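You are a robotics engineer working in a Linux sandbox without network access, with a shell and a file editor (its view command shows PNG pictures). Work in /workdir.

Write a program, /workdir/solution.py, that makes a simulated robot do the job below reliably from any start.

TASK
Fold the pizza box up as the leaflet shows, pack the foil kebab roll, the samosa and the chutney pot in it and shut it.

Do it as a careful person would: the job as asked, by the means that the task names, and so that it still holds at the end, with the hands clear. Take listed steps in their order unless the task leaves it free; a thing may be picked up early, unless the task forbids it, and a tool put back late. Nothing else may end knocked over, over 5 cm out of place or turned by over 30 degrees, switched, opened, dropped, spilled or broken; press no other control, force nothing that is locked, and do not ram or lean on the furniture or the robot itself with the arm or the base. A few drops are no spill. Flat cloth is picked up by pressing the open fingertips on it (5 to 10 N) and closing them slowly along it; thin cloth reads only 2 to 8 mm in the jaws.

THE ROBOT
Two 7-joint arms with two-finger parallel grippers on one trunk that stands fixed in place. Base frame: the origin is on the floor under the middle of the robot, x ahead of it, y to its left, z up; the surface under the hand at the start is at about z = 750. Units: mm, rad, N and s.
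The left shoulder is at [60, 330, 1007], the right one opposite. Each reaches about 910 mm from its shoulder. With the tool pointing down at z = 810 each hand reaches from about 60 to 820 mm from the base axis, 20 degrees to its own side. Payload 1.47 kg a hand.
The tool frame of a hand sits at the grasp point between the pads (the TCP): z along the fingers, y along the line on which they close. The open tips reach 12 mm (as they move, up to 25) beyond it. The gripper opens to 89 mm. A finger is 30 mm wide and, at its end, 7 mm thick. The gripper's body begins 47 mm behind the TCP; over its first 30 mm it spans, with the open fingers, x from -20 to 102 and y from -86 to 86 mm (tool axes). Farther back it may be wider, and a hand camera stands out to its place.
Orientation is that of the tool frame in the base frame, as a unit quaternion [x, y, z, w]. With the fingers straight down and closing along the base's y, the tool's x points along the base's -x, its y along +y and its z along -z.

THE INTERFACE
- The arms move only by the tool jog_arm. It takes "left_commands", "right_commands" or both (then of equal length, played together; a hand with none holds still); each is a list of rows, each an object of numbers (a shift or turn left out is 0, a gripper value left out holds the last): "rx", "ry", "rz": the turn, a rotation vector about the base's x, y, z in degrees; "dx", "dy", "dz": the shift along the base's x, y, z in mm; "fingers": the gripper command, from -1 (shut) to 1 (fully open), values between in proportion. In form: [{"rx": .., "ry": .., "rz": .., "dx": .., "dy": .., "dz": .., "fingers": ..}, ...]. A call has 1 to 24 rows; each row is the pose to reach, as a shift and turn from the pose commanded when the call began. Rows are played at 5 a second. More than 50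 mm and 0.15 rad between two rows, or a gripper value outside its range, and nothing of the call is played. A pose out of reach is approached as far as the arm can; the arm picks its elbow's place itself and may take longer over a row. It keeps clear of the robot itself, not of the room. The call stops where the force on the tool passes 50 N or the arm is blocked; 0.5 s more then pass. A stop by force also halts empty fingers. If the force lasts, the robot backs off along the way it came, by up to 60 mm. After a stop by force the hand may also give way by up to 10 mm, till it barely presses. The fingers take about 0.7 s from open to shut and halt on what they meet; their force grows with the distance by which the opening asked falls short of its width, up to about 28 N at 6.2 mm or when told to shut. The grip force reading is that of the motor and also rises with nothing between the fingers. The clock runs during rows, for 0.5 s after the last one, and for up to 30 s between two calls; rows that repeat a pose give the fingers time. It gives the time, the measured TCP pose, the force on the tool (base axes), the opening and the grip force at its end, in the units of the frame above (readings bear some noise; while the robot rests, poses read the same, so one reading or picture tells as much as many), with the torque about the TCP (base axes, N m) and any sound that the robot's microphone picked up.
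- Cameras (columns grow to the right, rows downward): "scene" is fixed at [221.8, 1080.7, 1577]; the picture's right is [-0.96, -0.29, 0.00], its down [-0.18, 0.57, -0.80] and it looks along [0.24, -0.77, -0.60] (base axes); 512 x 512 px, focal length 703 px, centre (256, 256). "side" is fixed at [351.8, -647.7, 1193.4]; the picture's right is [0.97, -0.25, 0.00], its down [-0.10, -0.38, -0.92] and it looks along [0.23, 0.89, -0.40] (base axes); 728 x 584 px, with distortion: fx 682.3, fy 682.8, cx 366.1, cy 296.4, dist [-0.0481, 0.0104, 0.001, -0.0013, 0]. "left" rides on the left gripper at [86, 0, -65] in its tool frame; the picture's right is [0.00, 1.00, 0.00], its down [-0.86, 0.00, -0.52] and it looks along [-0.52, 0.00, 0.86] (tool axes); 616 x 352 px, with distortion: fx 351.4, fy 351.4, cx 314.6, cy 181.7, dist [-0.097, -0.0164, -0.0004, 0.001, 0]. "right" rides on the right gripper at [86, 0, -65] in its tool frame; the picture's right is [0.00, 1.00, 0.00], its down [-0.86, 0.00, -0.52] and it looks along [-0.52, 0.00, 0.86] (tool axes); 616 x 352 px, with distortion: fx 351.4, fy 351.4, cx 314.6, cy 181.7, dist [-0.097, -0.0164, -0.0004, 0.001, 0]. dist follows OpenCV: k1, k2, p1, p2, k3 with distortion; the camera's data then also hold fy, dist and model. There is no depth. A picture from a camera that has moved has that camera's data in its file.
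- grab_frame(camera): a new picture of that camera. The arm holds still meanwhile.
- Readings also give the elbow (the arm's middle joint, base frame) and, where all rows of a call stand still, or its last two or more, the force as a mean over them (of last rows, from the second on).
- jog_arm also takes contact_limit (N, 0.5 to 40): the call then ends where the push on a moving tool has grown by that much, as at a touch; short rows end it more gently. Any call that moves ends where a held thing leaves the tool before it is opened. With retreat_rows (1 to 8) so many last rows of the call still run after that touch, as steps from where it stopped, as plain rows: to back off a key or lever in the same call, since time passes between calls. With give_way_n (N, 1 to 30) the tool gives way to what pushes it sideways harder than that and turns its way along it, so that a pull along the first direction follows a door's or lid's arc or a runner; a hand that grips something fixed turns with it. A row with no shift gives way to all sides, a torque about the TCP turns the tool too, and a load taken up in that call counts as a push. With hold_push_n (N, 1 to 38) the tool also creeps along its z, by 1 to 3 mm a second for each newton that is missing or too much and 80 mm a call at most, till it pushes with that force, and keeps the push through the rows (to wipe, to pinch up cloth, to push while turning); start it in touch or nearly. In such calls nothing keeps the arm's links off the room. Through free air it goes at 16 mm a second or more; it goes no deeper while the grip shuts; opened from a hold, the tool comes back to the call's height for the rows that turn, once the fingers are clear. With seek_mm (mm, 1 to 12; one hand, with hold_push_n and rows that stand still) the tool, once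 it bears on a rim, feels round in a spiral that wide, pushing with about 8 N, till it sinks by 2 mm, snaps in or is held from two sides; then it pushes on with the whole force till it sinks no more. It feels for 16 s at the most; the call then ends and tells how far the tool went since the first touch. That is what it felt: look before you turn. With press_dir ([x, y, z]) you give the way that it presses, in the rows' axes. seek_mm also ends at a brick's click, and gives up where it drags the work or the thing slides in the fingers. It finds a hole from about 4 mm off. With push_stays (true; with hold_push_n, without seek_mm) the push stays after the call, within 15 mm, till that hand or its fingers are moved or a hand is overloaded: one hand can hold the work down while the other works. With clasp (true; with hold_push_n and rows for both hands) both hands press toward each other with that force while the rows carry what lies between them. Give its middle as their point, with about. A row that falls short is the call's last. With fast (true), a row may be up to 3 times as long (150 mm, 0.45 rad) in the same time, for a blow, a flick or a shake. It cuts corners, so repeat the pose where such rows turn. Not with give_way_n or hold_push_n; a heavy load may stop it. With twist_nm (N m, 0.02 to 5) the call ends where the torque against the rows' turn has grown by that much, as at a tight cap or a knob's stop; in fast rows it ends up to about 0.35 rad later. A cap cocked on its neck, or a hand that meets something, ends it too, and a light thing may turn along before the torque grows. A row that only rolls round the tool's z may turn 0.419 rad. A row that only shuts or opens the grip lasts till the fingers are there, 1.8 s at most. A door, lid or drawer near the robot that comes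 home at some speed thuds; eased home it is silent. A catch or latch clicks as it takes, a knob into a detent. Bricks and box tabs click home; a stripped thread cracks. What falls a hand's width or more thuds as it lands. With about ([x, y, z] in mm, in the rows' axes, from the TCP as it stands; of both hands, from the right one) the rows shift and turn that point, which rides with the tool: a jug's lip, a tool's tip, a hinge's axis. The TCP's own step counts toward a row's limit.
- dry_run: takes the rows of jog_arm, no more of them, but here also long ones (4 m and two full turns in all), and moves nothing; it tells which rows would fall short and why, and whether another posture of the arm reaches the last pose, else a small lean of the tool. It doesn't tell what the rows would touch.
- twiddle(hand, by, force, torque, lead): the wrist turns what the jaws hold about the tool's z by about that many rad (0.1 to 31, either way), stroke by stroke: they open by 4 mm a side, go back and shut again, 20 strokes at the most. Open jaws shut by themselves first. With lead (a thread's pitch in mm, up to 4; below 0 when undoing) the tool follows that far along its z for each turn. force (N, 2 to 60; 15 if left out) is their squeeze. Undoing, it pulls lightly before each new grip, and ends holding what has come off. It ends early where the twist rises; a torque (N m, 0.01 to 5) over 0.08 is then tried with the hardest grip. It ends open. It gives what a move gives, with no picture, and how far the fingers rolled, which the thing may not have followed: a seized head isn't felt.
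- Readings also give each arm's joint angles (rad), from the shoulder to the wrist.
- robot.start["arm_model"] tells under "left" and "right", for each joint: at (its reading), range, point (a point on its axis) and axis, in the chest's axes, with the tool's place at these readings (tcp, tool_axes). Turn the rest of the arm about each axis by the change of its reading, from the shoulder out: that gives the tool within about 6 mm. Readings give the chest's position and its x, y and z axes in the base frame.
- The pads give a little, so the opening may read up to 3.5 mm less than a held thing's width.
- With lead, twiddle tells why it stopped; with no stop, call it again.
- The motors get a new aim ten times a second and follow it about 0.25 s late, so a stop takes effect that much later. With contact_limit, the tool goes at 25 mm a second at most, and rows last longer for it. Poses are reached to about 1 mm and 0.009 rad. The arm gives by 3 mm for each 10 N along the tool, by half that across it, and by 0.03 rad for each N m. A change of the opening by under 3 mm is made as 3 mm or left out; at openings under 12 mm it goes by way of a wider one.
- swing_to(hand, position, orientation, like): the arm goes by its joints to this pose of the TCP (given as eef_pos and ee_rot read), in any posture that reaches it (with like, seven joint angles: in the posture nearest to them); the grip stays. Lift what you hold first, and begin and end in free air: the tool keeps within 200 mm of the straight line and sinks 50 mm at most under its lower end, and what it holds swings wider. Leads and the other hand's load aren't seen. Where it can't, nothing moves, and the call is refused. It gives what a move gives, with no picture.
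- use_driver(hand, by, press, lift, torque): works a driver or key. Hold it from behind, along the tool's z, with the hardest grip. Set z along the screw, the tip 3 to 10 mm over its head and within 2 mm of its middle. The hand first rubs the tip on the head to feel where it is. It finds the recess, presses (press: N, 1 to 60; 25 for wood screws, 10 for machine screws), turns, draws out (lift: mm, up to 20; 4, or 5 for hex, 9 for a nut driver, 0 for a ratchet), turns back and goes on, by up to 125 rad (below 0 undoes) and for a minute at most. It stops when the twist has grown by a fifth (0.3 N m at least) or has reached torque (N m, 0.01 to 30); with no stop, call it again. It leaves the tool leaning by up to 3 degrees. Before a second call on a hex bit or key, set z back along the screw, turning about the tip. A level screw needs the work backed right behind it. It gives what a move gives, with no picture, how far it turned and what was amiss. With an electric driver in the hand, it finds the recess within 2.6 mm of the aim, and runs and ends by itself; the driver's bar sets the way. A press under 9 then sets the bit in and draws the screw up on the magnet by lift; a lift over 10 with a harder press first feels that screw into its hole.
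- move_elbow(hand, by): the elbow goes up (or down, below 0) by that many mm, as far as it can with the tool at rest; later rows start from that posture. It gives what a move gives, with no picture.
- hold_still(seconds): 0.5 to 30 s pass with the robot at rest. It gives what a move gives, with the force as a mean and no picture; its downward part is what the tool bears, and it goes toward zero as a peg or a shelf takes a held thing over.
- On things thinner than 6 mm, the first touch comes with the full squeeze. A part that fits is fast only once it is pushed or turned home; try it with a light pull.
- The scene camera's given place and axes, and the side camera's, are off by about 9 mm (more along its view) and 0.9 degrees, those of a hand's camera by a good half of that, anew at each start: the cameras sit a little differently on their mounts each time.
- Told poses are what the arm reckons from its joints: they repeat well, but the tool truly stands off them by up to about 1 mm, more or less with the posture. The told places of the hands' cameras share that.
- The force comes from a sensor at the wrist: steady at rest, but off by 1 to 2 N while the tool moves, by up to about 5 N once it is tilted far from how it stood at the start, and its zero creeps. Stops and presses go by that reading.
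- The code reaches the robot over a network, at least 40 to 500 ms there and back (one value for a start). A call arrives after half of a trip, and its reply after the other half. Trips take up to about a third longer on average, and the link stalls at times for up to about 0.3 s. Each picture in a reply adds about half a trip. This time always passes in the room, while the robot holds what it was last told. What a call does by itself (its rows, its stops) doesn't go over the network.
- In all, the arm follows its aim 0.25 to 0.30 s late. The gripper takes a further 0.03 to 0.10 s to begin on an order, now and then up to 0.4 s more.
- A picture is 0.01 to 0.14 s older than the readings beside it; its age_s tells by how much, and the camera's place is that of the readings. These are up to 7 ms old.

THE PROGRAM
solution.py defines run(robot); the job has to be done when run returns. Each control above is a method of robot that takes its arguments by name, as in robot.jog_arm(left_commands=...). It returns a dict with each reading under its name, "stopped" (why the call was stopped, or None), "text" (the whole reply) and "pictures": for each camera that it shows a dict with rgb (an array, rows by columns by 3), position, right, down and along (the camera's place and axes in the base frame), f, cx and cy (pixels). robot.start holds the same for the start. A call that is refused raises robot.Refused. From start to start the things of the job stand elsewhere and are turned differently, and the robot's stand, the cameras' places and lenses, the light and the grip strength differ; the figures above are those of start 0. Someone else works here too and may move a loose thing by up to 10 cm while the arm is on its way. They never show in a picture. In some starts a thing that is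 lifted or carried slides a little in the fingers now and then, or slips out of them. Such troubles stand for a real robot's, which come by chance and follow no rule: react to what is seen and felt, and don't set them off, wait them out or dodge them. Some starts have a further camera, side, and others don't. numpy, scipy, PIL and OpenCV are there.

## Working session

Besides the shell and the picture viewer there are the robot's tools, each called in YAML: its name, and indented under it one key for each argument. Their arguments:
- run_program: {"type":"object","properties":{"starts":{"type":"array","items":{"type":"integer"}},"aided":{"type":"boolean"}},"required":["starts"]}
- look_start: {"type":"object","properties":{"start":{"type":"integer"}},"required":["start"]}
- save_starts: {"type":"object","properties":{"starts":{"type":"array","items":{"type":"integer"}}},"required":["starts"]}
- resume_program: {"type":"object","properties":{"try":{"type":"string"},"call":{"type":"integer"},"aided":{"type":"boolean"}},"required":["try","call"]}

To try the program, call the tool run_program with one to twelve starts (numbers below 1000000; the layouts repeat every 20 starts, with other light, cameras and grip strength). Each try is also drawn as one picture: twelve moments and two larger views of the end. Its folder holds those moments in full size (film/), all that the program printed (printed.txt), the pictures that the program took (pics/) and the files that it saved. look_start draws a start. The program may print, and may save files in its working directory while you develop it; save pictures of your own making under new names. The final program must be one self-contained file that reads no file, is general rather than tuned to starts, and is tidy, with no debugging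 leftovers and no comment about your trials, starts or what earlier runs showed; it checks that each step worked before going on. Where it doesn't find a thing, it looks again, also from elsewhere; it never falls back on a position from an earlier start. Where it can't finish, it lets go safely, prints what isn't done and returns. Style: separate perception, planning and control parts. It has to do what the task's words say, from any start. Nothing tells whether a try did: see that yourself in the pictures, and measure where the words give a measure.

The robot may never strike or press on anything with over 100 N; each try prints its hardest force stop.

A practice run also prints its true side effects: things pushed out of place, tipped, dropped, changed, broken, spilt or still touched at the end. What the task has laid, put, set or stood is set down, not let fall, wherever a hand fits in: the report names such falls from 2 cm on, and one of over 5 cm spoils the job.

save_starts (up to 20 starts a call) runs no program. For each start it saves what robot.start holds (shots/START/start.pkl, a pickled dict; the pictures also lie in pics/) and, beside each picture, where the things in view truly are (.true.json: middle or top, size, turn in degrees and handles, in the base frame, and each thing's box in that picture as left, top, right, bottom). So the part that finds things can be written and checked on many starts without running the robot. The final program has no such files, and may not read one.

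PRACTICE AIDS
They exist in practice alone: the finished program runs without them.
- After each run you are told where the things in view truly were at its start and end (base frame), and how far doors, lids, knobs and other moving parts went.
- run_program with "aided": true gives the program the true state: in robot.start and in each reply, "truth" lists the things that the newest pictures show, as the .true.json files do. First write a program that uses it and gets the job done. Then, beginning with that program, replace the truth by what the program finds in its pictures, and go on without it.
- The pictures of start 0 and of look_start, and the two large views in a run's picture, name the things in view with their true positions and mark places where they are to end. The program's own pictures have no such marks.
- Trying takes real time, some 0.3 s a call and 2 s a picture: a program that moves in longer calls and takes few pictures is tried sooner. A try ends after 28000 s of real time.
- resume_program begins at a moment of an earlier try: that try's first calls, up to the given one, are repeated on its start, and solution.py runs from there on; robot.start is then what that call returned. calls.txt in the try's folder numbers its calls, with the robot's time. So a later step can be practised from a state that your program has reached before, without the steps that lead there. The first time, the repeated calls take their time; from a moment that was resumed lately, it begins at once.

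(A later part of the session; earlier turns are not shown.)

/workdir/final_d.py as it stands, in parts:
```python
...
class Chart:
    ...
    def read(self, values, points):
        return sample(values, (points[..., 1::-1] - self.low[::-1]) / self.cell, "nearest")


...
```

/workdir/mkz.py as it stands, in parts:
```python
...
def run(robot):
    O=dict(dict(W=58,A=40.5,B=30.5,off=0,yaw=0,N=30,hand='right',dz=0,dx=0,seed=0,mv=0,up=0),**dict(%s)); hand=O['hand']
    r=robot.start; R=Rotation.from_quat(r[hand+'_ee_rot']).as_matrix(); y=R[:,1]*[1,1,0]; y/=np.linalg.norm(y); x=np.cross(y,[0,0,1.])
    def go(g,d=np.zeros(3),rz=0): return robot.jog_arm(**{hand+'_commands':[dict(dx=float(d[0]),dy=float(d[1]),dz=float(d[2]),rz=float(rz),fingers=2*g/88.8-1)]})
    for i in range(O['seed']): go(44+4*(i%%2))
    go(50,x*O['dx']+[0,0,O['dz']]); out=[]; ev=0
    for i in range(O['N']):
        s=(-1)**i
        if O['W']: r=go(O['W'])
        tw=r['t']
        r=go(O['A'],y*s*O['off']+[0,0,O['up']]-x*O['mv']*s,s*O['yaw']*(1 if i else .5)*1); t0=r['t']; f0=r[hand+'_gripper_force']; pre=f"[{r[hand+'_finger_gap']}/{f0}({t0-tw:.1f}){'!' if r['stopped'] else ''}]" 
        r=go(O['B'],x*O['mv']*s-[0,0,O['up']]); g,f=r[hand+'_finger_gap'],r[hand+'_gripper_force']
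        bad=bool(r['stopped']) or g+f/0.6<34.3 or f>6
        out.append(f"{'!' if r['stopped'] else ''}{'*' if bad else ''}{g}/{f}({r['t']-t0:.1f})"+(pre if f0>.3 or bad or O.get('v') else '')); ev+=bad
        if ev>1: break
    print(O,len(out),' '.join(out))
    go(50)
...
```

resume_program:
  try: "091_start44"
  call: 13
  aided: true

```text
start 44: the program ran to its end; ended at 35 s after 14 calls; force stops 0; side effects: kebab roll broken; picture: runs/137_start44/film.png
truly, at the start (base frame, mm): pizza box middle [477.0, 23.0, 751.0], turned 11.0 degrees; foil kebab roll middle [693.0, 51.0, 764.0], turned -76.0 degrees; pizza box inside top [477.0, 25.0, 753.0], turned 11.0 degrees; samosa middle [680.0, 164.0, 764.0], turned 103.0 degrees; chutney pot middle [665.0, -167.0, 764.0], turned 25.0 degrees; toothpick holder middle [379.0, -261.0, 764.0], turned -46.0 degrees; pizza box left front ear middle [384.0, -119.0, 751.0], turned to -0.0 degrees (shut 90.0, open 0.0); pizza box inner wall middle [511.0, -156.0, 751.0], turned to -0.0 degrees (shut 90.0, open 0.0); pizza box wall top middle [506.0, -127.0, 751.0], turned to -0.0 degrees (shut 90.0, open 0.0); holder cap middle [354.0, -284.0, 764.0], turned -49.0 degrees; pizza box front wall middle [500.0, -98.0, 751.0], turned to -0.0 degrees (shut 90.0, open 0.0); pizza box back wall middle [455.0, 144.0, 751.0], turned to 0.0 degrees (shut 90.0, open 0.0); pizza box lid middle [433.0, 260.0, 751.0], turned to 0.0 degrees (shut 90.0, open 0.0); pizza box left lid wing middle [326.0, 244.0, 751.0], turned to 0.0 degrees (shut 90.0, open 0.0); pizza box left back ear middle [339.0, 122.0, 751.0], turned to 0.0 degrees (shut 90.0, open 0.0); peach saucer middle [545.0, -295.0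, 761.0], turned -90.0 degrees
truly, at the end (base frame, mm): pizza box middle [477.0, 23.0, 751.0], turned 11.0 degrees; foil kebab roll middle [696.0, 52.0, 764.0], turned -76.0 degrees; pizza box inside top [477.0, 25.0, 753.0], turned 11.0 degrees; samosa middle [680.0, 164.0, 764.0], turned 103.0 degrees; chutney pot middle [665.0, -167.0, 764.0], turned 25.0 degrees; pizza box right side middle [594.0, 45.0, 751.0], turned to -0.0 degrees (shut 90.0, open 0.0); pizza box right front ear middle [616.0, -75.0, 751.0], turned to -0.0 degrees (shut 90.0, open 0.0); pizza box right back ear middle [571.0, 165.0, 751.0], turned to 0.0 degrees (shut 90.0, open 0.0); box leaflet middle [839.0, -35.0, 878.0], turned -90.0 degrees; bread crumb middle [710.0, 250.0, 752.0], turned -90.0 degrees; pizza box front wall middle [500.0, -98.0, 751.0], turned to -0.0 degrees (shut 90.0, open 0.0); pizza box back wall middle [455.0, 144.0, 751.0], turned to 0.0 degrees (shut 90.0, open 0.0); pizza box wall top middle [506.0, -127.0, 751.0], turned to -0.0 degrees (shut 90.0, open 0.0); pizza box inner wall middle [511.0, -156.0, 751.0], turned to -0.0 degrees (shut 90.0, open 0.0); pizza box right lid wing middle [538.0, 284.0, 751.0], turned to 0.0 degrees (shut 90.0, open 0.0); salt shaker middle [960.0, 150.0, 794.0], turned -90.0 degrees
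truly, parts that move: pizza box left front ear turns from 90 (shut) to 0 (open) degrees: -0 at the start, -0 to -0 on the way, -0 at the end; pizza box inner wall turns from 90 (shut) to 0 (open) degrees: -0 at the start, -0 to -0 on the way, -0 at the end; pizza box wall top turns from 90 (shut) to 0 (open) degrees: -0 at the start, -0 to -0 on the way, -0 at the end; pizza box front wall turns from 90 (shut) to 0 (open) degrees: -0 at the start, -0 to -0 on the way, -0 at the end; pizza box back wall turns from 90 (shut) to 0 (open) degrees: 0 at the start, 0 to 0 on the way, 0 at the end; pizza box lid turns from 90 (shut) to 0 (open) degrees: 0 at the start, 0 to 0 on the way, 0 at the end; pizza box left lid wing turns from 90 (shut) to 0 (open) degrees: 0 at the start, 0 to 0 on the way, 0 at the end; pizza box left back ear turns from 90 (shut) to 0 (open) degrees: 0 at the start, 0 to 0 on the way, 0 at the end
{'W': 58, 'A': 40.5, 'B': 30.5, 'off': 0, 'yaw': 0, 'N': 30, 'hand': 'right', 'dz': 0, 'dx': 0, 'seed': 0, 'mv': 0, 'up': 0, 'v': 1} 4 31.2/2.8(1.0)[40.4/0.1(1.0)] 31.6/3.1(1.0)[40.4/0.1(1.0)] *27.6/17.1(1.6)[40.4/0.5(1.2)] *30.4/0.3(1.0)[41.2/0.2(1.0)]
```

```bash
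cd /workdir; sed -i 's/bad=bool(r\[.stopped.\]) or g+f\/0.6<34.3 or f>6/bad=bool(r["stopped"]) or (g+f\/0.6<34.3 and O["dz"]<30) or f>6/' mkz.py; python3 mkz.py "N=30,v=1,dz=40"
```

```text
(no output)
```

resume_program:
  try: "091_start44"
  call: 13
  aided: true

```text
start 44: the program ran to its end; ended at 117 s after 92 calls; force stops 0; side effects: none; picture: runs/138_start44/film.png
truly, at the start (base frame, mm): pizza box middle [477.0, 23.0, 751.0], turned 11.0 degrees; foil kebab roll middle [693.0, 51.0, 764.0], turned -76.0 degrees; pizza box inside top [477.0, 25.0, 753.0], turned 11.0 degrees; samosa middle [680.0, 164.0, 764.0], turned 103.0 degrees; chutney pot middle [665.0, -167.0, 764.0], turned 25.0 degrees; toothpick holder middle [379.0, -261.0, 764.0], turned -46.0 degrees; pizza box left front ear middle [384.0, -119.0, 751.0], turned to -0.0 degrees (shut 90.0, open 0.0); pizza box inner wall middle [511.0, -156.0, 751.0], turned to -0.0 degrees (shut 90.0, open 0.0); pizza box wall top middle [506.0, -127.0, 751.0], turned to -0.0 degrees (shut 90.0, open 0.0); holder cap middle [354.0, -284.0, 764.0], turned -49.0 degrees; pizza box front wall middle [500.0, -98.0, 751.0], turned to -0.0 degrees (shut 90.0, open 0.0); pizza box back wall middle [455.0, 144.0, 751.0], turned to 0.0 degrees (shut 90.0, open 0.0); pizza box lid middle [433.0, 260.0, 751.0], turned to 0.0 degrees (shut 90.0, open 0.0); pizza box left lid wing middle [326.0, 244.0, 751.0], turned to 0.0 degrees (shut 90.0, open 0.0); pizza box left back ear middle [339.0, 122.0, 751.0], turned to 0.0 degrees (shut 90.0, open 0.0); peach saucer middle [545.0, -295.0, 761.0], turned -90.0 degrees
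truly, at the end (base frame, mm): pizza box middle [477.0, 23.0, 751.0], turned 11.0 degrees; foil kebab roll middle [693.0, 51.0, 764.0], turned -76.0 degrees; pizza box inside top [477.0, 25.0, 753.0], turned 11.0 degrees; samosa middle [680.0, 164.0, 764.0], turned 103.0 degrees; chutney pot middle [665.0, -167.0, 764.0], turned 25.0 degrees; pizza box right side middle [594.0, 45.0, 751.0], turned to -0.0 degrees (shut 90.0, open 0.0); pizza box right front ear middle [616.0, -75.0, 751.0], turned to -0.0 degrees (shut 90.0, open 0.0); box leaflet middle [839.0, -35.0, 878.0], turned -90.0 degrees; pizza box right back ear middle [571.0, 165.0, 751.0], turned to 0.0 degrees (shut 90.0, open 0.0); pizza box front wall middle [500.0, -98.0, 751.0], turned to -0.0 degrees (shut 90.0, open 0.0); pizza box back wall middle [455.0, 144.0, 751.0], turned to 0.0 degrees (shut 90.0, open 0.0); pizza box wall top middle [506.0, -127.0, 751.0], turned to -0.0 degrees (shut 90.0, open 0.0); pizza box inner wall middle [511.0, -156.0, 751.0], turned to -0.0 degrees (shut 90.0, open 0.0); pizza box right lid wing middle [538.0, 284.0, 751.0], turned to 0.0 degrees (shut 90.0, open 0.0); salt shaker middle [960.0, 150.0, 794.0], turned -90.0 degrees; tumbler middle [935.0, 250.0, 796.0], turned -90.0 degrees
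truly, parts that move: pizza box left front ear turns from 90 (shut) to 0 (open) degrees: -0 at the start, -0 to -0 on the way, -0 at the end; pizza box inner wall turns from 90 (shut) to 0 (open) degrees: -0 at the start, -0 to -0 on the way, -0 at the end; pizza box wall top turns from 90 (shut) to 0 (open) degrees: -0 at the start, -0 to -0 on the way, -0 at the end; pizza box front wall turns from 90 (shut) to 0 (open) degrees: -0 at the start, -0 to -0 on the way, -0 at the end; pizza box back wall turns from 90 (shut) to 0 (open) degrees: 0 at the start, 0 to 0 on the way, 0 at the end; pizza box lid turns from 90 (shut) to 0 (open) degrees: 0 at the start, 0 to 0 on the way, 0 at the end; pizza box left lid wing turns from 90 (shut) to 0 (open) degrees: 0 at the start, 0 to 0 on the way, 0 at the end; pizza box left back ear turns from 90 (shut) to 0 (open) degrees: 0 at the start, 0 to 0 on the way, 0 at the end
{'W': 58, 'A': 40.5, 'B': 30.5, 'off': 0, 'yaw': 0, 'N': 30, 'hand': 'right', 'dz': 40, 'dx': 0, 'seed': 0, 'mv': 0, 'up': 0, 'v': 1} 30 30.4/0.1(1.0)[40.4/0.1(1.0)] 30.4/0.0(1.0)[40.4/0.0(1.0)] 30.4/0.1(1.0)[40.4/0.0(1.2)] 30.4/0.1(1.0)[40.4/0.1(0.9)] 30.4/0.0(1.0)[40.4/0.1(1.0)] 30.4/0.1(1.0)[40.4/0.0(1.0)] 30.4/0.0(1.0)[40.4/0.1(1.0)] 30.4/0.1(1.0)[40.4/0.0(1.0)] 30.4/0.1(1.0)[40.4/0.0(1.0)] 30.4/0.0(1.0)[40.4/0.1(1.0)] 30.4/0.0(1.0)[40.4/0.2(1.0)] 30.4/0.1(1.0)[40.4/0.0(1.0)] 30.4/0.0(1.0)[40.4/0.1(1.0)] 30.4/0.1(1.0)[40.4/0.0(1.0)] 30.4/0.0(1.0)[40.4/0.1(1.0)] 30.4/0.1(1.0)[40.4/0.0(1.0)] 30.4/0.1(1.0)[40.4/0.1(1.0)] 30.4/0.1(1.0)[40.4/0.1(1.0)] 30.4/0.1(1.0)[40.4/0.0(1.0)] 30.4/0.0(1.0)[40.4/0.1(1.0)] 30.4/0.3(1.0)[40.4/0.1(1.0)] 30.4/0.0(1.0)[40.4/0.0(1.0)] 30.4/0.0(1.0)[40.4/0.2(1.0)] 30.4/0.0(1.0)[40.4/0.0(1.0)] 30.4/0.0(1.0)[40.4/0.0(1.0)] 30.4/0.1(1.0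)[40.4/0.0(1.0)] 30.4/0.0(1.0)[40.4/0.1(1.0)] 30.4/0.1(1.0)[40.4/0.1(1.0)] 30.4/0.0(1.0)[40.4/0.1(1.0)] 30.4/0.2(1.0)[40.4/0.1(1.0)]
```

```bash
cd /workdir; python3 - <<'EOF'
import re,glob,numpy as np
out={}
for f in sorted(glob.glob('runs/*/log.txt')):
    n=int(re.search(r'start(\d+)',f).group(1)); s=open(f).read()
    if n<40: continue
    o=out.setdefault(n,dict(l=[],r=[],first=[],dt=[]))
    for h in 'lr': o[h]+=[float(x) for x in re.findall(rf' {h} \[[^\]]*\] F\[[^\]]*\] g0\.0/([\d.]+)',s)]
    if 'STEP pack the foil' in s:
        L=[l for l in s[s.index('STEP pack the foil'):].split('\n') if l.startswith('  #')]
        for a,b in zip(L,L[1:]):
            ga,gb=(re.search(r' g([\d.]+)/([\d.]+)',x) for x in (a,b))
            if ga and gb and 39<float(ga[1])<42 and 25<float(gb[1])<35:
                o['first'].append(f"{ga[2]}>{gb[1]}/{gb[2]}({float(b.split()[2])-float(a.split()[2]):.1f}){'!' if 'left the' in b else ''}"); break
for n,o in sorted(out.items()):
    if o['l']: print(n,np.median(o['l']),np.median(o['r']) if o['r'] else '',*o['first'])
EOF
```

```text
40 18.8 18.2 0.0>31.4/3.0(1.2)
41 16.5 15.8
42 22.3 20.5
43 22.4 22.0 0.4>31.3/2.5(1.1) 0.1>32.0/4.1(1.1) 0.5>31.3/2.8(1.1)
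44 22.6 22.1 0.1>31.6/2.7(1.2)
45 22.0 22.6 0.1>32.8/5.0(1.2) 1.2>33.1/5.5(1.2) 0.0>30.4/0.7(1.3)
46 22.4 22.1 0.1>31.2/3.2(1.1)
47 22.4 22.1 0.0>31.7/2.9(1.9)
48 17.8 17.7 0.2>31.6/3.0(1.1)
49 22.05 22.2
50 22.35 22.1 0.1>31.6/3.6(1.3)
51 22.4 22.0 0.3>31.2/3.5(1.3)
52 22.1 22.05 1.0>31.5/2.8(1.0)
53 22.3 22.0
54 16.3 17.3 0.3>31.7/2.6(1.3) 0.1>31.7/2.7(1.4)
55 22.5 22.1
56 22.4 22.3 0.1>30.4/1.1(1.6)!
57 22.2 20.5
58 16.7 16.7 0.3>32.0/2.0(1.3)
59 16.9 15.649999999999999
60 22.35 22.1 0.0>31.5/3.4(1.1)
61 22.3 22.0 0.1>31.6/2.5(1.3)
62 22.4 22.1 0.1>31.7/2.8(1.0)
63 16.9 15.0 0.2>31.5/2.1(1.2)
67 22.5 22.6 0.4>31.3/3.7(1.4)
69 20.5 20.9 0.3>31.6/2.9(1.2)
71 18.6 18.85 0.5>31.6/3.2(1.1)
72 22.3 21.9 0.1>31.7/3.2(2.3)
73 18.2 17.0 0.0>31.7/3.0(1.2)
76 19.0 17.9 0.1>31.6/2.8(1.3)
78 18.5 19.25 0.2>31.5/2.7(1.1)
79 22.3 20.4 0.2>32.5/4.5(1.1)
81 22.4 21.8 0.1>31.2/2.7(1.1)
85 22.4 22.1 0.0>32.8/5.9(1.0)
88 22.4 20.3 0.0>31.6/3.0(1.2)
91 22.5 20.3 0.5>31.4/2.9(1.3)
102 17.5 17.4 0.1>32.0/5.5(1.6)
111 22.2 22.1 0.2>31.2/3.1(1.0)
130 22.4 22.0 0.3>32.4/4.2(1.0)
133 22.5 22.1 0.5>31.6/3.5(1.2)
139 19.4 22.6
144 22.5 20.3 0.5>31.7/3.0(1.4)!
```

```bash
cd /workdir; python3 mkz.py "N=30,A=46,off=2"
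```

```text
(no output)
```

resume_program:
  try: "091_start44"
  call: 13
  aided: true

```text
start 44: the program ran to its end; ended at 39 s after 17 calls; force stops 0; side effects: kebab roll broken; picture: runs/139_start44/film.png
truly, at the start (base frame, mm): pizza box middle [477.0, 23.0, 751.0], turned 11.0 degrees; foil kebab roll middle [693.0, 51.0, 764.0], turned -76.0 degrees; pizza box inside top [477.0, 25.0, 753.0], turned 11.0 degrees; samosa middle [680.0, 164.0, 764.0], turned 103.0 degrees; chutney pot middle [665.0, -167.0, 764.0], turned 25.0 degrees; toothpick holder middle [379.0, -261.0, 764.0], turned -46.0 degrees; pizza box left front ear middle [384.0, -119.0, 751.0], turned to -0.0 degrees (shut 90.0, open 0.0); pizza box inner wall middle [511.0, -156.0, 751.0], turned to -0.0 degrees (shut 90.0, open 0.0); pizza box wall top middle [506.0, -127.0, 751.0], turned to -0.0 degrees (shut 90.0, open 0.0); holder cap middle [354.0, -284.0, 764.0], turned -49.0 degrees; pizza box front wall middle [500.0, -98.0, 751.0], turned to -0.0 degrees (shut 90.0, open 0.0); pizza box back wall middle [455.0, 144.0, 751.0], turned to 0.0 degrees (shut 90.0, open 0.0); pizza box lid middle [433.0, 260.0, 751.0], turned to 0.0 degrees (shut 90.0, open 0.0); pizza box left lid wing middle [326.0, 244.0, 751.0], turned to 0.0 degrees (shut 90.0, open 0.0); pizza box left back ear middle [339.0, 122.0, 751.0], turned to 0.0 degrees (shut 90.0, open 0.0); peach saucer middle [545.0, -295.0, 761.0], turned -90.0 degrees
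truly, at the end (base frame, mm): pizza box middle [477.0, 23.0, 751.0], turned 11.0 degrees; foil kebab roll middle [692.0, 51.0, 764.0], turned -76.0 degrees; pizza box inside top [477.0, 25.0, 753.0], turned 11.0 degrees; samosa middle [680.0, 164.0, 764.0], turned 103.0 degrees; chutney pot middle [665.0, -167.0, 764.0], turned 25.0 degrees; pizza box right side middle [594.0, 45.0, 751.0], turned to -0.0 degrees (shut 90.0, open 0.0); pizza box right front ear middle [616.0, -75.0, 751.0], turned to -0.0 degrees (shut 90.0, open 0.0); box leaflet middle [839.0, -35.0, 878.0], turned -90.0 degrees; pizza box right back ear middle [571.0, 165.0, 751.0], turned to 0.0 degrees (shut 90.0, open 0.0); bread crumb middle [710.0, 250.0, 752.0], turned -90.0 degrees; bread crumb middle [717.0, 261.0, 752.0], turned 10.0 degrees; pizza box front wall middle [500.0, -98.0, 751.0], turned to -0.0 degrees (shut 90.0, open 0.0); pizza box back wall middle [455.0, 144.0, 751.0], turned to 0.0 degrees (shut 90.0, open 0.0); pizza box wall top middle [506.0, -127.0, 751.0], turned to -0.0 degrees (shut 90.0, open 0.0); pizza box inner wall middle [511.0, -156.0, 751.0], turned to -0.0 degrees (shut 90.0, open 0.0); pizza box right lid wing middle [538.0, 284.0, 751.0], turned to 0.0 degrees (shut 90.0, open 0.0)
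truly, parts that move: pizza box left front ear turns from 90 (shut) to 0 (open) degrees: -0 at the start, -0 to -0 on the way, -0 at the end; pizza box inner wall turns from 90 (shut) to 0 (open) degrees: -0 at the start, -0 to -0 on the way, -0 at the end; pizza box wall top turns from 90 (shut) to 0 (open) degrees: -0 at the start, -0 to -0 on the way, -0 at the end; pizza box front wall turns from 90 (shut) to 0 (open) degrees: -0 at the start, -0 to -0 on the way, -0 at the end; pizza box back wall turns from 90 (shut) to 0 (open) degrees: 0 at the start, 0 to 0 on the way, 0 at the end; pizza box lid turns from 90 (shut) to 0 (open) degrees: 0 at the start, 0 to 0 on the way, 0 at the end; pizza box left lid wing turns from 90 (shut) to 0 (open) degrees: 0 at the start, 0 to 0 on the way, 0 at the end; pizza box left back ear turns from 90 (shut) to 0 (open) degrees: 0 at the start, 0 to 0 on the way, 0 at the end
{'W': 58, 'A': 46, 'B': 30.5, 'off': 2, 'yaw': 0, 'N': 30, 'hand': 'right', 'dz': 0, 'dx': 0, 'seed': 0, 'mv': 0, 'up': 0} 5 31.2/3.0(1.0) 31.6/2.7(1.0) 31.6/2.9(1.3)[46.4/0.4(1.4)] !*30.0/2.3(2.2)[46.4/0.0(0.7)] !*31.2/1.1(1.6)[46.0/0.0(0.8)]
```

```bash
cd /workdir; python3 - <<'EOF'
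s=open('mkz.py').read()
s=s.replace("""        tw=r['t']
""","""        if O.get('pause'): r=robot.hold_still(seconds=O['pause'])
        tw=r['t']
""")
open('mkz.py','w').write(s)
EOF
python3 mkz.py "N=30,mv=1.5"
```

```text
(no output)
```

resume_program:
  try: "091_start44"
  call: 13
  aided: true

```text
start 44: the program ran to its end; ended at 48 s after 26 calls; force stops 0; side effects: kebab roll broken; picture: runs/140_start44/film.png
truly, at the start (base frame, mm): pizza box middle [477.0, 23.0, 751.0], turned 11.0 degrees; foil kebab roll middle [693.0, 51.0, 764.0], turned -76.0 degrees; pizza box inside top [477.0, 25.0, 753.0], turned 11.0 degrees; samosa middle [680.0, 164.0, 764.0], turned 103.0 degrees; chutney pot middle [665.0, -167.0, 764.0], turned 25.0 degrees; toothpick holder middle [379.0, -261.0, 764.0], turned -46.0 degrees; pizza box left front ear middle [384.0, -119.0, 751.0], turned to -0.0 degrees (shut 90.0, open 0.0); pizza box inner wall middle [511.0, -156.0, 751.0], turned to -0.0 degrees (shut 90.0, open 0.0); pizza box wall top middle [506.0, -127.0, 751.0], turned to -0.0 degrees (shut 90.0, open 0.0); holder cap middle [354.0, -284.0, 764.0], turned -49.0 degrees; pizza box front wall middle [500.0, -98.0, 751.0], turned to -0.0 degrees (shut 90.0, open 0.0); pizza box back wall middle [455.0, 144.0, 751.0], turned to 0.0 degrees (shut 90.0, open 0.0); pizza box lid middle [433.0, 260.0, 751.0], turned to 0.0 degrees (shut 90.0, open 0.0); pizza box left lid wing middle [326.0, 244.0, 751.0], turned to 0.0 degrees (shut 90.0, open 0.0); pizza box left back ear middle [339.0, 122.0, 751.0], turned to 0.0 degrees (shut 90.0, open 0.0); peach saucer middle [545.0, -295.0, 761.0], turned -90.0 degrees
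truly, at the end (base frame, mm): pizza box middle [477.0, 23.0, 751.0], turned 11.0 degrees; foil kebab roll middle [695.0, 53.0, 764.0], turned -76.0 degrees; pizza box inside top [477.0, 25.0, 753.0], turned 11.0 degrees; samosa middle [680.0, 164.0, 764.0], turned 103.0 degrees; chutney pot middle [665.0, -167.0, 764.0], turned 25.0 degrees; pizza box right side middle [594.0, 45.0, 751.0], turned to -0.0 degrees (shut 90.0, open 0.0); pizza box right front ear middle [616.0, -75.0, 751.0], turned to -0.0 degrees (shut 90.0, open 0.0); box leaflet middle [839.0, -35.0, 878.0], turned -90.0 degrees; pizza box right back ear middle [571.0, 165.0, 751.0], turned to 0.0 degrees (shut 90.0, open 0.0); bread crumb middle [710.0, 250.0, 752.0], turned -90.0 degrees; bread crumb middle [717.0, 261.0, 752.0], turned 10.0 degrees; pizza box front wall middle [500.0, -98.0, 751.0], turned to -0.0 degrees (shut 90.0, open 0.0); pizza box back wall middle [455.0, 144.0, 751.0], turned to 0.0 degrees (shut 90.0, open 0.0); pizza box wall top middle [506.0, -127.0, 751.0], turned to -0.0 degrees (shut 90.0, open 0.0); pizza box inner wall middle [511.0, -156.0, 751.0], turned to -0.0 degrees (shut 90.0, open 0.0); pizza box right lid wing middle [538.0, 284.0, 751.0], turned to 0.0 degrees (shut 90.0, open 0.0)
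truly, parts that move: pizza box left front ear turns from 90 (shut) to 0 (open) degrees: -0 at the start, -0 to -0 on the way, -0 at the end; pizza box inner wall turns from 90 (shut) to 0 (open) degrees: -0 at the start, -0 to -0 on the way, -0 at the end; pizza box wall top turns from 90 (shut) to 0 (open) degrees: -0 at the start, -0 to -0 on the way, -0 at the end; pizza box front wall turns from 90 (shut) to 0 (open) degrees: -0 at the start, -0 to -0 on the way, -0 at the end; pizza box back wall turns from 90 (shut) to 0 (open) degrees: 0 at the start, 0 to 0 on the way, 0 at the end; pizza box lid turns from 90 (shut) to 0 (open) degrees: 0 at the start, 0 to 0 on the way, 0 at the end; pizza box left lid wing turns from 90 (shut) to 0 (open) degrees: 0 at the start, 0 to 0 on the way, 0 at the end; pizza box left back ear turns from 90 (shut) to 0 (open) degrees: 0 at the start, 0 to 0 on the way, 0 at the end
{'W': 58, 'A': 40.5, 'B': 30.5, 'off': 0, 'yaw': 0, 'N': 30, 'hand': 'right', 'dz': 0, 'dx': 0, 'seed': 0, 'mv': 1.5, 'up': 0} 8 31.2/2.4(0.9) 31.6/2.8(0.8)[40.4/0.5(1.3)] 31.6/3.2(0.8)[40.4/0.6(1.3)] 31.6/3.0(0.9) 30.8/4.4(0.9) 30.8/4.0(1.4) *29.6/1.0(1.5)[40.8/0.0(1.3)] *30.8/0.6(0.8)[40.4/0.1(0.8)]
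```

```bash
cd /workdir && cp final_d.py solution.py && md5sum solution.py final_d.py && wc -l solution.py && python3 -m py_compile solution.py && grep -n "open(\|np.load\|pickle\|truth\|imwrite\|\.save(" solution.py | head
```

```text
73b9b3e45c8c8e23bf86255bee853565  solution.py
73b9b3e45c8c8e23bf86255bee853565  final_d.py
2161 solution.py
```

```bash
cd /workdir && grep -n -i "start [0-9]\|trial\|earlier run\|debug\|TODO\|try [0-9]" solution.py | head; sed -n 1,80p solution.py
```

```text
"""Fold a pizza box from its flat blank, pack three foods in it and shut it.

Parts, in order: geometry, models (box, gripper, arms), perception, planning, control, the job.
Lengths are in mm, forces in N and angles in degrees, but for the arms' joints (rad).
"""
import itertools
from contextlib import suppress
from dataclasses import dataclass, field, replace
from functools import partial

import cv2
import numpy as np
from scipy import ndimage
from scipy.spatial import cKDTree
from scipy.spatial.distance import cdist
from scipy.spatial.transform import Rotation

# ======================================================================================
# Geometry
# ======================================================================================

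TABLE = 750.0
X, Y, UP = np.eye(3)
HANDS = ("left", "right")
SIDE = {"left": 1, "right": -1}
OTHER = {"left": "right", "right": "left"}


class Setback(Exception):
    """A step did not go as it should."""


class Slip(Setback):
    """What a hand carries has shifted in its fingers, or left them."""


class OutOfReach(Setback):
    """An arm could not get to a pose."""


def vec(*values):
    return np.array(values, float)


def norm(v):
    return float(np.linalg.norm(v))


def unit(v):
    return np.asarray(v, float) / norm(v)


def sin(degrees):
    return np.sin(np.radians(degrees))


def cos(degrees):
    return np.cos(np.radians(degrees))


def bearing(x, y):
    return float(np.degrees(np.arctan2(y, x)))


def wrap(degrees, period=360):
    return (degrees + period / 2) % period - period / 2


def turn(axis, degrees):
    return Rotation.from_rotvec(unit(axis) * degrees, degrees=True).as_matrix()


def turn_between(first, second):
    """The rotation vector (rad) that takes the first axes into the second."""
    return Rotation.from_matrix(second @ first.T).as_rotvec()


def along_outline(corners, spacing):
    """Evenly spread points on a closed, anticlockwise outline, and its outward normals there."""
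    points, normals = [], []
```

run_program:
  starts: [160,161,162,163,164,165,166,167,168,169,170,171]

```text
start 160: the program ran to its end; ended at 1132 s after 592 calls; force stops 0; side effects: none; picture: runs/141_start160/film.png
truly, at the start (base frame, mm): pizza box middle [503.0, 51.0, 751.0], turned 15.0 degrees; foil kebab roll middle [725.0, 146.0, 764.0], turned -95.0 degrees; pizza box inside top [503.0, 52.0, 753.0], turned 15.0 degrees; samosa middle [682.0, 258.0, 764.0], turned 103.0 degrees; chutney pot middle [718.0, -86.0, 764.0], turned -30.0 degrees; toothpick holder middle [429.0, -161.0, 764.0], turned -46.0 degrees; holder cap middle [405.0, -184.0, 764.0], turned -49.0 degrees; pizza box left front ear middle [421.0, -98.0, 751.0], turned to -0.0 degrees (shut 90.0, open 0.0); pizza box wall top middle [543.0, -97.0, 751.0], turned to -0.0 degrees (shut 90.0, open 0.0); pizza box front wall middle [535.0, -68.0, 751.0], turned to -0.0 degrees (shut 90.0, open 0.0); pizza box inner wall middle [551.0, -126.0, 751.0], turned to -0.0 degrees (shut 90.0, open 0.0); pizza box left side middle [389.0, 20.0, 751.0], turned to 0.0 degrees (shut 90.0, open 0.0); peach saucer middle [595.0, -195.0, 761.0], turned -90.0 degrees; curry plate middle [446.0, -317.0, 764.0], turned -50.0 degrees; pizza box right front ear middle [649.0, -37.0, 751.0], turned to -0.0 degrees (shut 90.0, open 0.0); jug lid middle [632.0, -402.0, 970.0], turned 28.0 degrees
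truly, at the end (base frame, mm): pizza box middle [474.0, 2.0, 751.0], turned 14.0 degrees; foil kebab roll middle [508.0, 32.0, 767.0], turned -77.0 degrees; pizza box inside top [473.0, 4.0, 753.0], turned 14.0 degrees; samosa middle [433.0, 34.0, 767.0], turned -137.0 degrees; chutney pot middle [446.0, -28.0, 767.0], turned -76.0 degrees; holder cap middle [405.0, -184.0, 764.0], turned -49.0 degrees; jug lid middle [632.0, -402.0, 970.0], turned 28.0 degrees; curry plate middle [446.0, -317.0, 764.0], turned -50.0 degrees; toothpick holder middle [429.0, -161.0, 764.0], turned -46.0 degrees; pizza box left front ear middle [435.0, -103.0, 778.0], turned to 89.6 degrees (shut 90.0, open 0.0); pizza box wall top middle [496.0, -89.0, 804.0], turned to 93.6 degrees (shut 90.0, open 0.0); pizza box front wall middle [497.0, -92.0, 778.0], turned to 89.5 degrees (shut 90.0, open 0.0); pizza box inner wall middle [495.0, -85.0, 778.0], turned to 85.6 degrees (shut 90.0, open 0.0); water jug middle [610.0, -414.0, 859.0], turned 28.0 degrees; pizza box lid flap middle [493.0, -78.0, 777.0], turned to 100.0 degrees (shut 90.0, open 0.0); pizza box left side middle [385.0, -19.0, 778.0], turned to 89.9 degrees (shut 90.0, open 0.0)
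truly, parts that move: pizza box left front ear turns from 90 (shut) to 0 (open) degrees: -0 at the start, -75.3 to 153.2 on the way, 89.6 at the end; pizza box wall top turns from 90 (shut) to 0 (open) degrees: -0 at the start, -0 to 97.7 on the way, 93.6 at the end; pizza box front wall turns from 90 (shut) to 0 (open) degrees: -0 at the start, -0.1 to 90.6 on the way, 89.5 at the end; pizza box inner wall turns from 90 (shut) to 0 (open) degrees: -0 at the start, -0 to 109.3 on the way, 85.6 at the end; pizza box left side turns from 90 (shut) to 0 (open) degrees: 0 at the start, 0 to 160.1 on the way, 89.9 at the end; pizza box right front ear turns from 90 (shut) to 0 (open) degrees: -0 at the start, -76.6 to 149.9 on the way, 89.6 at the end; pizza box left lid wing turns from 90 (shut) to 0 (open) degrees: 0 at the start, 0 to 93.7 on the way, 88 at the end; pizza box left back ear turns from 90 (shut) to 0 (open) degrees: 0 at the start, -75.2 to 150.7 on the way, 90 at the end
The box is packed and shut.

start 161: the program ran to its end; ended at 952 s after 588 calls; force stops 0; side effects: none; picture: runs/141_start161/film.png
truly, at the start (base frame, mm): pizza box middle [376.0, 47.0, 751.0], turned 10.0 degrees; foil kebab roll middle [610.0, -5.0, 764.0], turned -96.0 degrees; pizza box inside top [376.0, 48.0, 753.0], turned 10.0 degrees; samosa middle [550.0, 303.0, 764.0], turned 11.0 degrees; chutney pot middle [626.0, -111.0, 764.0], turned -73.0 degrees; pizza box inner wall middle [409.0, -133.0, 751.0], turned to -0.0 degrees (shut 90.0, open 0.0); pizza box wall top middle [403.0, -104.0, 751.0], turned to -0.0 degrees (shut 90.0, open 0.0); pizza box front wall middle [398.0, -74.0, 751.0], turned to -0.0 degrees (shut 90.0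, open 0.0); peach saucer middle [495.0, -245.0, 761.0], turned -90.0 degrees; toothpick holder middle [329.0, -211.0, 764.0], turned -46.0 degrees; pizza box right front ear middle [514.0, -53.0, 751.0], turned to -0.0 degrees (shut 90.0, open 0.0); holder cap middle [304.0, -234.0, 764.0], turned -49.0 degrees; pizza box left front ear middle [282.0, -95.0, 751.0], turned to -0.0 degrees (shut 90.0, open 0.0); pizza box right back ear middle [470.0, 189.0, 751.0], turned to 0.0 degrees (shut 90.0, open 0.0); jug lid middle [532.0, -452.0, 970.0], turned 28.0 degrees; pizza box right side middle [492.0, 68.0, 751.0], turned to 0.0 degrees (shut 90.0, open 0.0)
truly, at the end (base frame, mm): pizza box middle [394.0, -55.0, 751.0], turned 8.0 degrees; foil kebab roll middle [427.0, -28.0, 767.0], turned -82.0 degrees; pizza box inside top [394.0, -53.0, 753.0], turned 8.0 degrees; samosa middle [346.0, -12.0, 767.0], turned 38.0 degrees; chutney pot middle [363.0, -84.0, 767.0], turned -94.0 degrees; jug lid middle [532.0, -452.0, 970.0], turned 28.0 degrees; pizza box wall top middle [407.0, -147.0, 804.0], turned to 93.6 degrees (shut 90.0, open 0.0); holder cap middle [304.0, -234.0, 764.0], turned -49.0 degrees; toothpick holder middle [329.0, -211.0, 764.0], turned -46.0 degrees; pizza box left front ear middle [346.0, -156.0, 778.0], turned to 89.6 degrees (shut 90.0, open 0.0); pizza box front wall middle [408.0, -151.0, 778.0], turned to 89.5 degrees (shut 90.0, open 0.0); curry plate middle [346.0, -367.0, 764.0], turned -50.0 degrees; pizza box inner wall middle [407.0, -144.0, 778.0], turned to 85.6 degrees (shut 90.0, open 0.0); pizza box lid flap middle [406.0, -137.0, 777.0], turned to 98.3 degrees (shut 90.0, open 0.0); water jug middle [510.0, -464.0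, 859.0], turned 28.0 degrees; pizza box right front ear middle [469.0, -138.0, 778.0], turned to 89.6 degrees (shut 90.0, open 0.0)
truly, parts that move: pizza box inner wall turns from 90 (shut) to 0 (open) degrees: -0 at the start, -0 to 109.1 on the way, 85.6 at the end; pizza box wall top turns from 90 (shut) to 0 (open) degrees: -0 at the start, -0 to 98 on the way, 93.6 at the end; pizza box front wall turns from 90 (shut) to 0 (open) degrees: -0 at the start, -0.1 to 90.5 on the way, 89.5 at the end; pizza box right front ear turns from 90 (shut) to 0 (open) degrees: -0 at the start, -77.5 to 148.5 on the way, 89.6 at the end; pizza box left front ear turns from 90 (shut) to 0 (open) degrees: -0 at the start, -75.2 to 151.8 on the way, 89.6 at the end; pizza box right back ear turns from 90 (shut) to 0 (open) degrees: 0 at the start, -77.5 to 151.2 on the way, 90 at the end; pizza box right side turns from 90 (shut) to 0 (open) degrees: 0 at the start, 0 to 160.8 on the way, 89.7 at the end; pizza box lid turns from 90 (shut) to 0 (open) degrees: 0 at the start, -1.1 to 91.2 on the way, 91.2 at the end
The box is packed and shut.

start 162: the program ran to its end; ended at 1007 s after 599 calls; force stops 0; side effects: none; picture: runs/141_start162/film.png
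truly, at the start (base frame, mm): pizza box middle [496.0, -21.0, 751.0], turned 1.0 degrees; foil kebab roll middle [710.0, -33.0, 764.0], turned -93.0 degrees; pizza box inside top [496.0, -19.0, 753.0], turned 1.0 degrees; samosa middle [684.0, 210.0, 764.0], turned 135.0 degrees; chutney pot middle [730.0, -138.0, 764.0], turned -68.0 degrees; toothpick holder middle [429.0, -261.0, 764.0], turned -46.0 degrees; pizza box left front ear middle [381.0, -146.0, 751.0], turned to -0.0 degrees (shut 90.0, open 0.0); holder cap middle [404.0, -284.0, 764.0], turned -49.0 degrees; pizza box wall top middle [500.0, -174.0, 751.0], turned to -0.0 degrees (shut 90.0, open 0.0); pizza box inner wall middle [501.0, -204.0, 751.0], turned to -0.0 degrees (shut 90.0, open 0.0); pizza box front wall middle [499.0, -144.0, 751.0], turned to -0.0 degrees (shut 90.0, open 0.0); pizza box left lid wing middle [383.0, 221.0, 751.0], turned to 0.0 degrees (shut 90.0, open 0.0); pizza box lid middle [491.0, 220.0, 751.0], turned to 0.0 degrees (shut 90.0, open 0.0); pizza box left back ear middle [375.0, 99.0, 751.0], turned to 0.0 degrees (shut 90.0, open 0.0); pizza box back wall middle [493.0, 102.0, 751.0], turned to 0.0 degrees (shut 90.0, open 0.0); pizza box left side middle [378.0, -24.0, 751.0], turned to 0.0 degrees (shut 90.0, open 0.0)
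truly, at the end (base frame, mm): pizza box middle [474.0, 3.0, 751.0], turned 13.0 degrees; foil kebab roll middle [505.0, 35.0, 767.0], turned -77.0 degrees; pizza box inside top [473.0, 5.0, 753.0], turned 13.0 degrees; samosa middle [425.0, 39.0, 767.0], turned 103.0 degrees; chutney pot middle [444.0, -28.0, 767.0], turned -175.0 degrees; holder cap middle [404.0, -284.0, 764.0], turned -49.0 degrees; toothpick holder middle [429.0, -261.0, 764.0], turned -46.0 degrees; pizza box left front ear middle [435.0, -102.0, 778.0], turned to 89.6 degrees (shut 90.0, open 0.0); pizza box wall top middle [495.0, -88.0, 804.0], turned to 93.4 degrees (shut 90.0, open 0.0); curry plate middle [446.0, -417.0, 764.0], turned -50.0 degrees; pizza box front wall middle [496.0, -91.0, 778.0], turned to 89.5 degrees (shut 90.0, open 0.0); pizza box inner wall middle [494.0, -84.0, 778.0], turned to 85.8 degrees (shut 90.0, open 0.0); jug lid middle [632.0, -502.0, 970.0], turned 28.0 degrees; pizza box lid flap middle [493.0, -77.0, 777.0], turned to 98.8 degrees (shut 90.0, open 0.0); pizza box left back ear middle [392.0, 80.0, 778.0], turned to 90.0 degrees (shut 90.0, open 0.0); pizza box left side middle [385.0, -18.0, 778.0], turned to 89.9 degrees (shut 90.0, open 0.0)
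truly, parts that move: pizza box left front ear turns from 90 (shut) to 0 (open) degrees: -0 at the start, -77.2 to 152.7 on the way, 89.6 at the end; pizza box wall top turns from 90 (shut) to 0 (open) degrees: -0 at the start, -0 to 98 on the way, 93.4 at the end; pizza box inner wall turns from 90 (shut) to 0 (open) degrees: -0 at the start, -0 to 109.5 on the way, 85.8 at the end; pizza box front wall turns from 90 (shut) to 0 (open) degrees: -0 at the start, -0.1 to 90.6 on the way, 89.5 at the end; pizza box left lid wing turns from 90 (shut) to 0 (open) degrees: 0 at the start, -0.2 to 95.5 on the way, 88 at the end; pizza box lid turns from 90 (shut) to 0 (open) degrees: 0 at the start, -1.2 to 91.4 on the way, 91.4 at the end; pizza box left back ear turns from 90 (shut) to 0 (open) degrees: 0 at the start, -77.1 to 151.8 on the way, 90 at the end; pizza box back wall turns from 90 (shut) to 0 (open) degrees: 0 at the start, -0.1 to 90.5 on the way, 90.5 at the end
The box is packed and shut.

start 163: the program ran to its end; ended at 1013 s after 589 calls; force stops 0; side effects: none; picture: runs/141_start163/film.png
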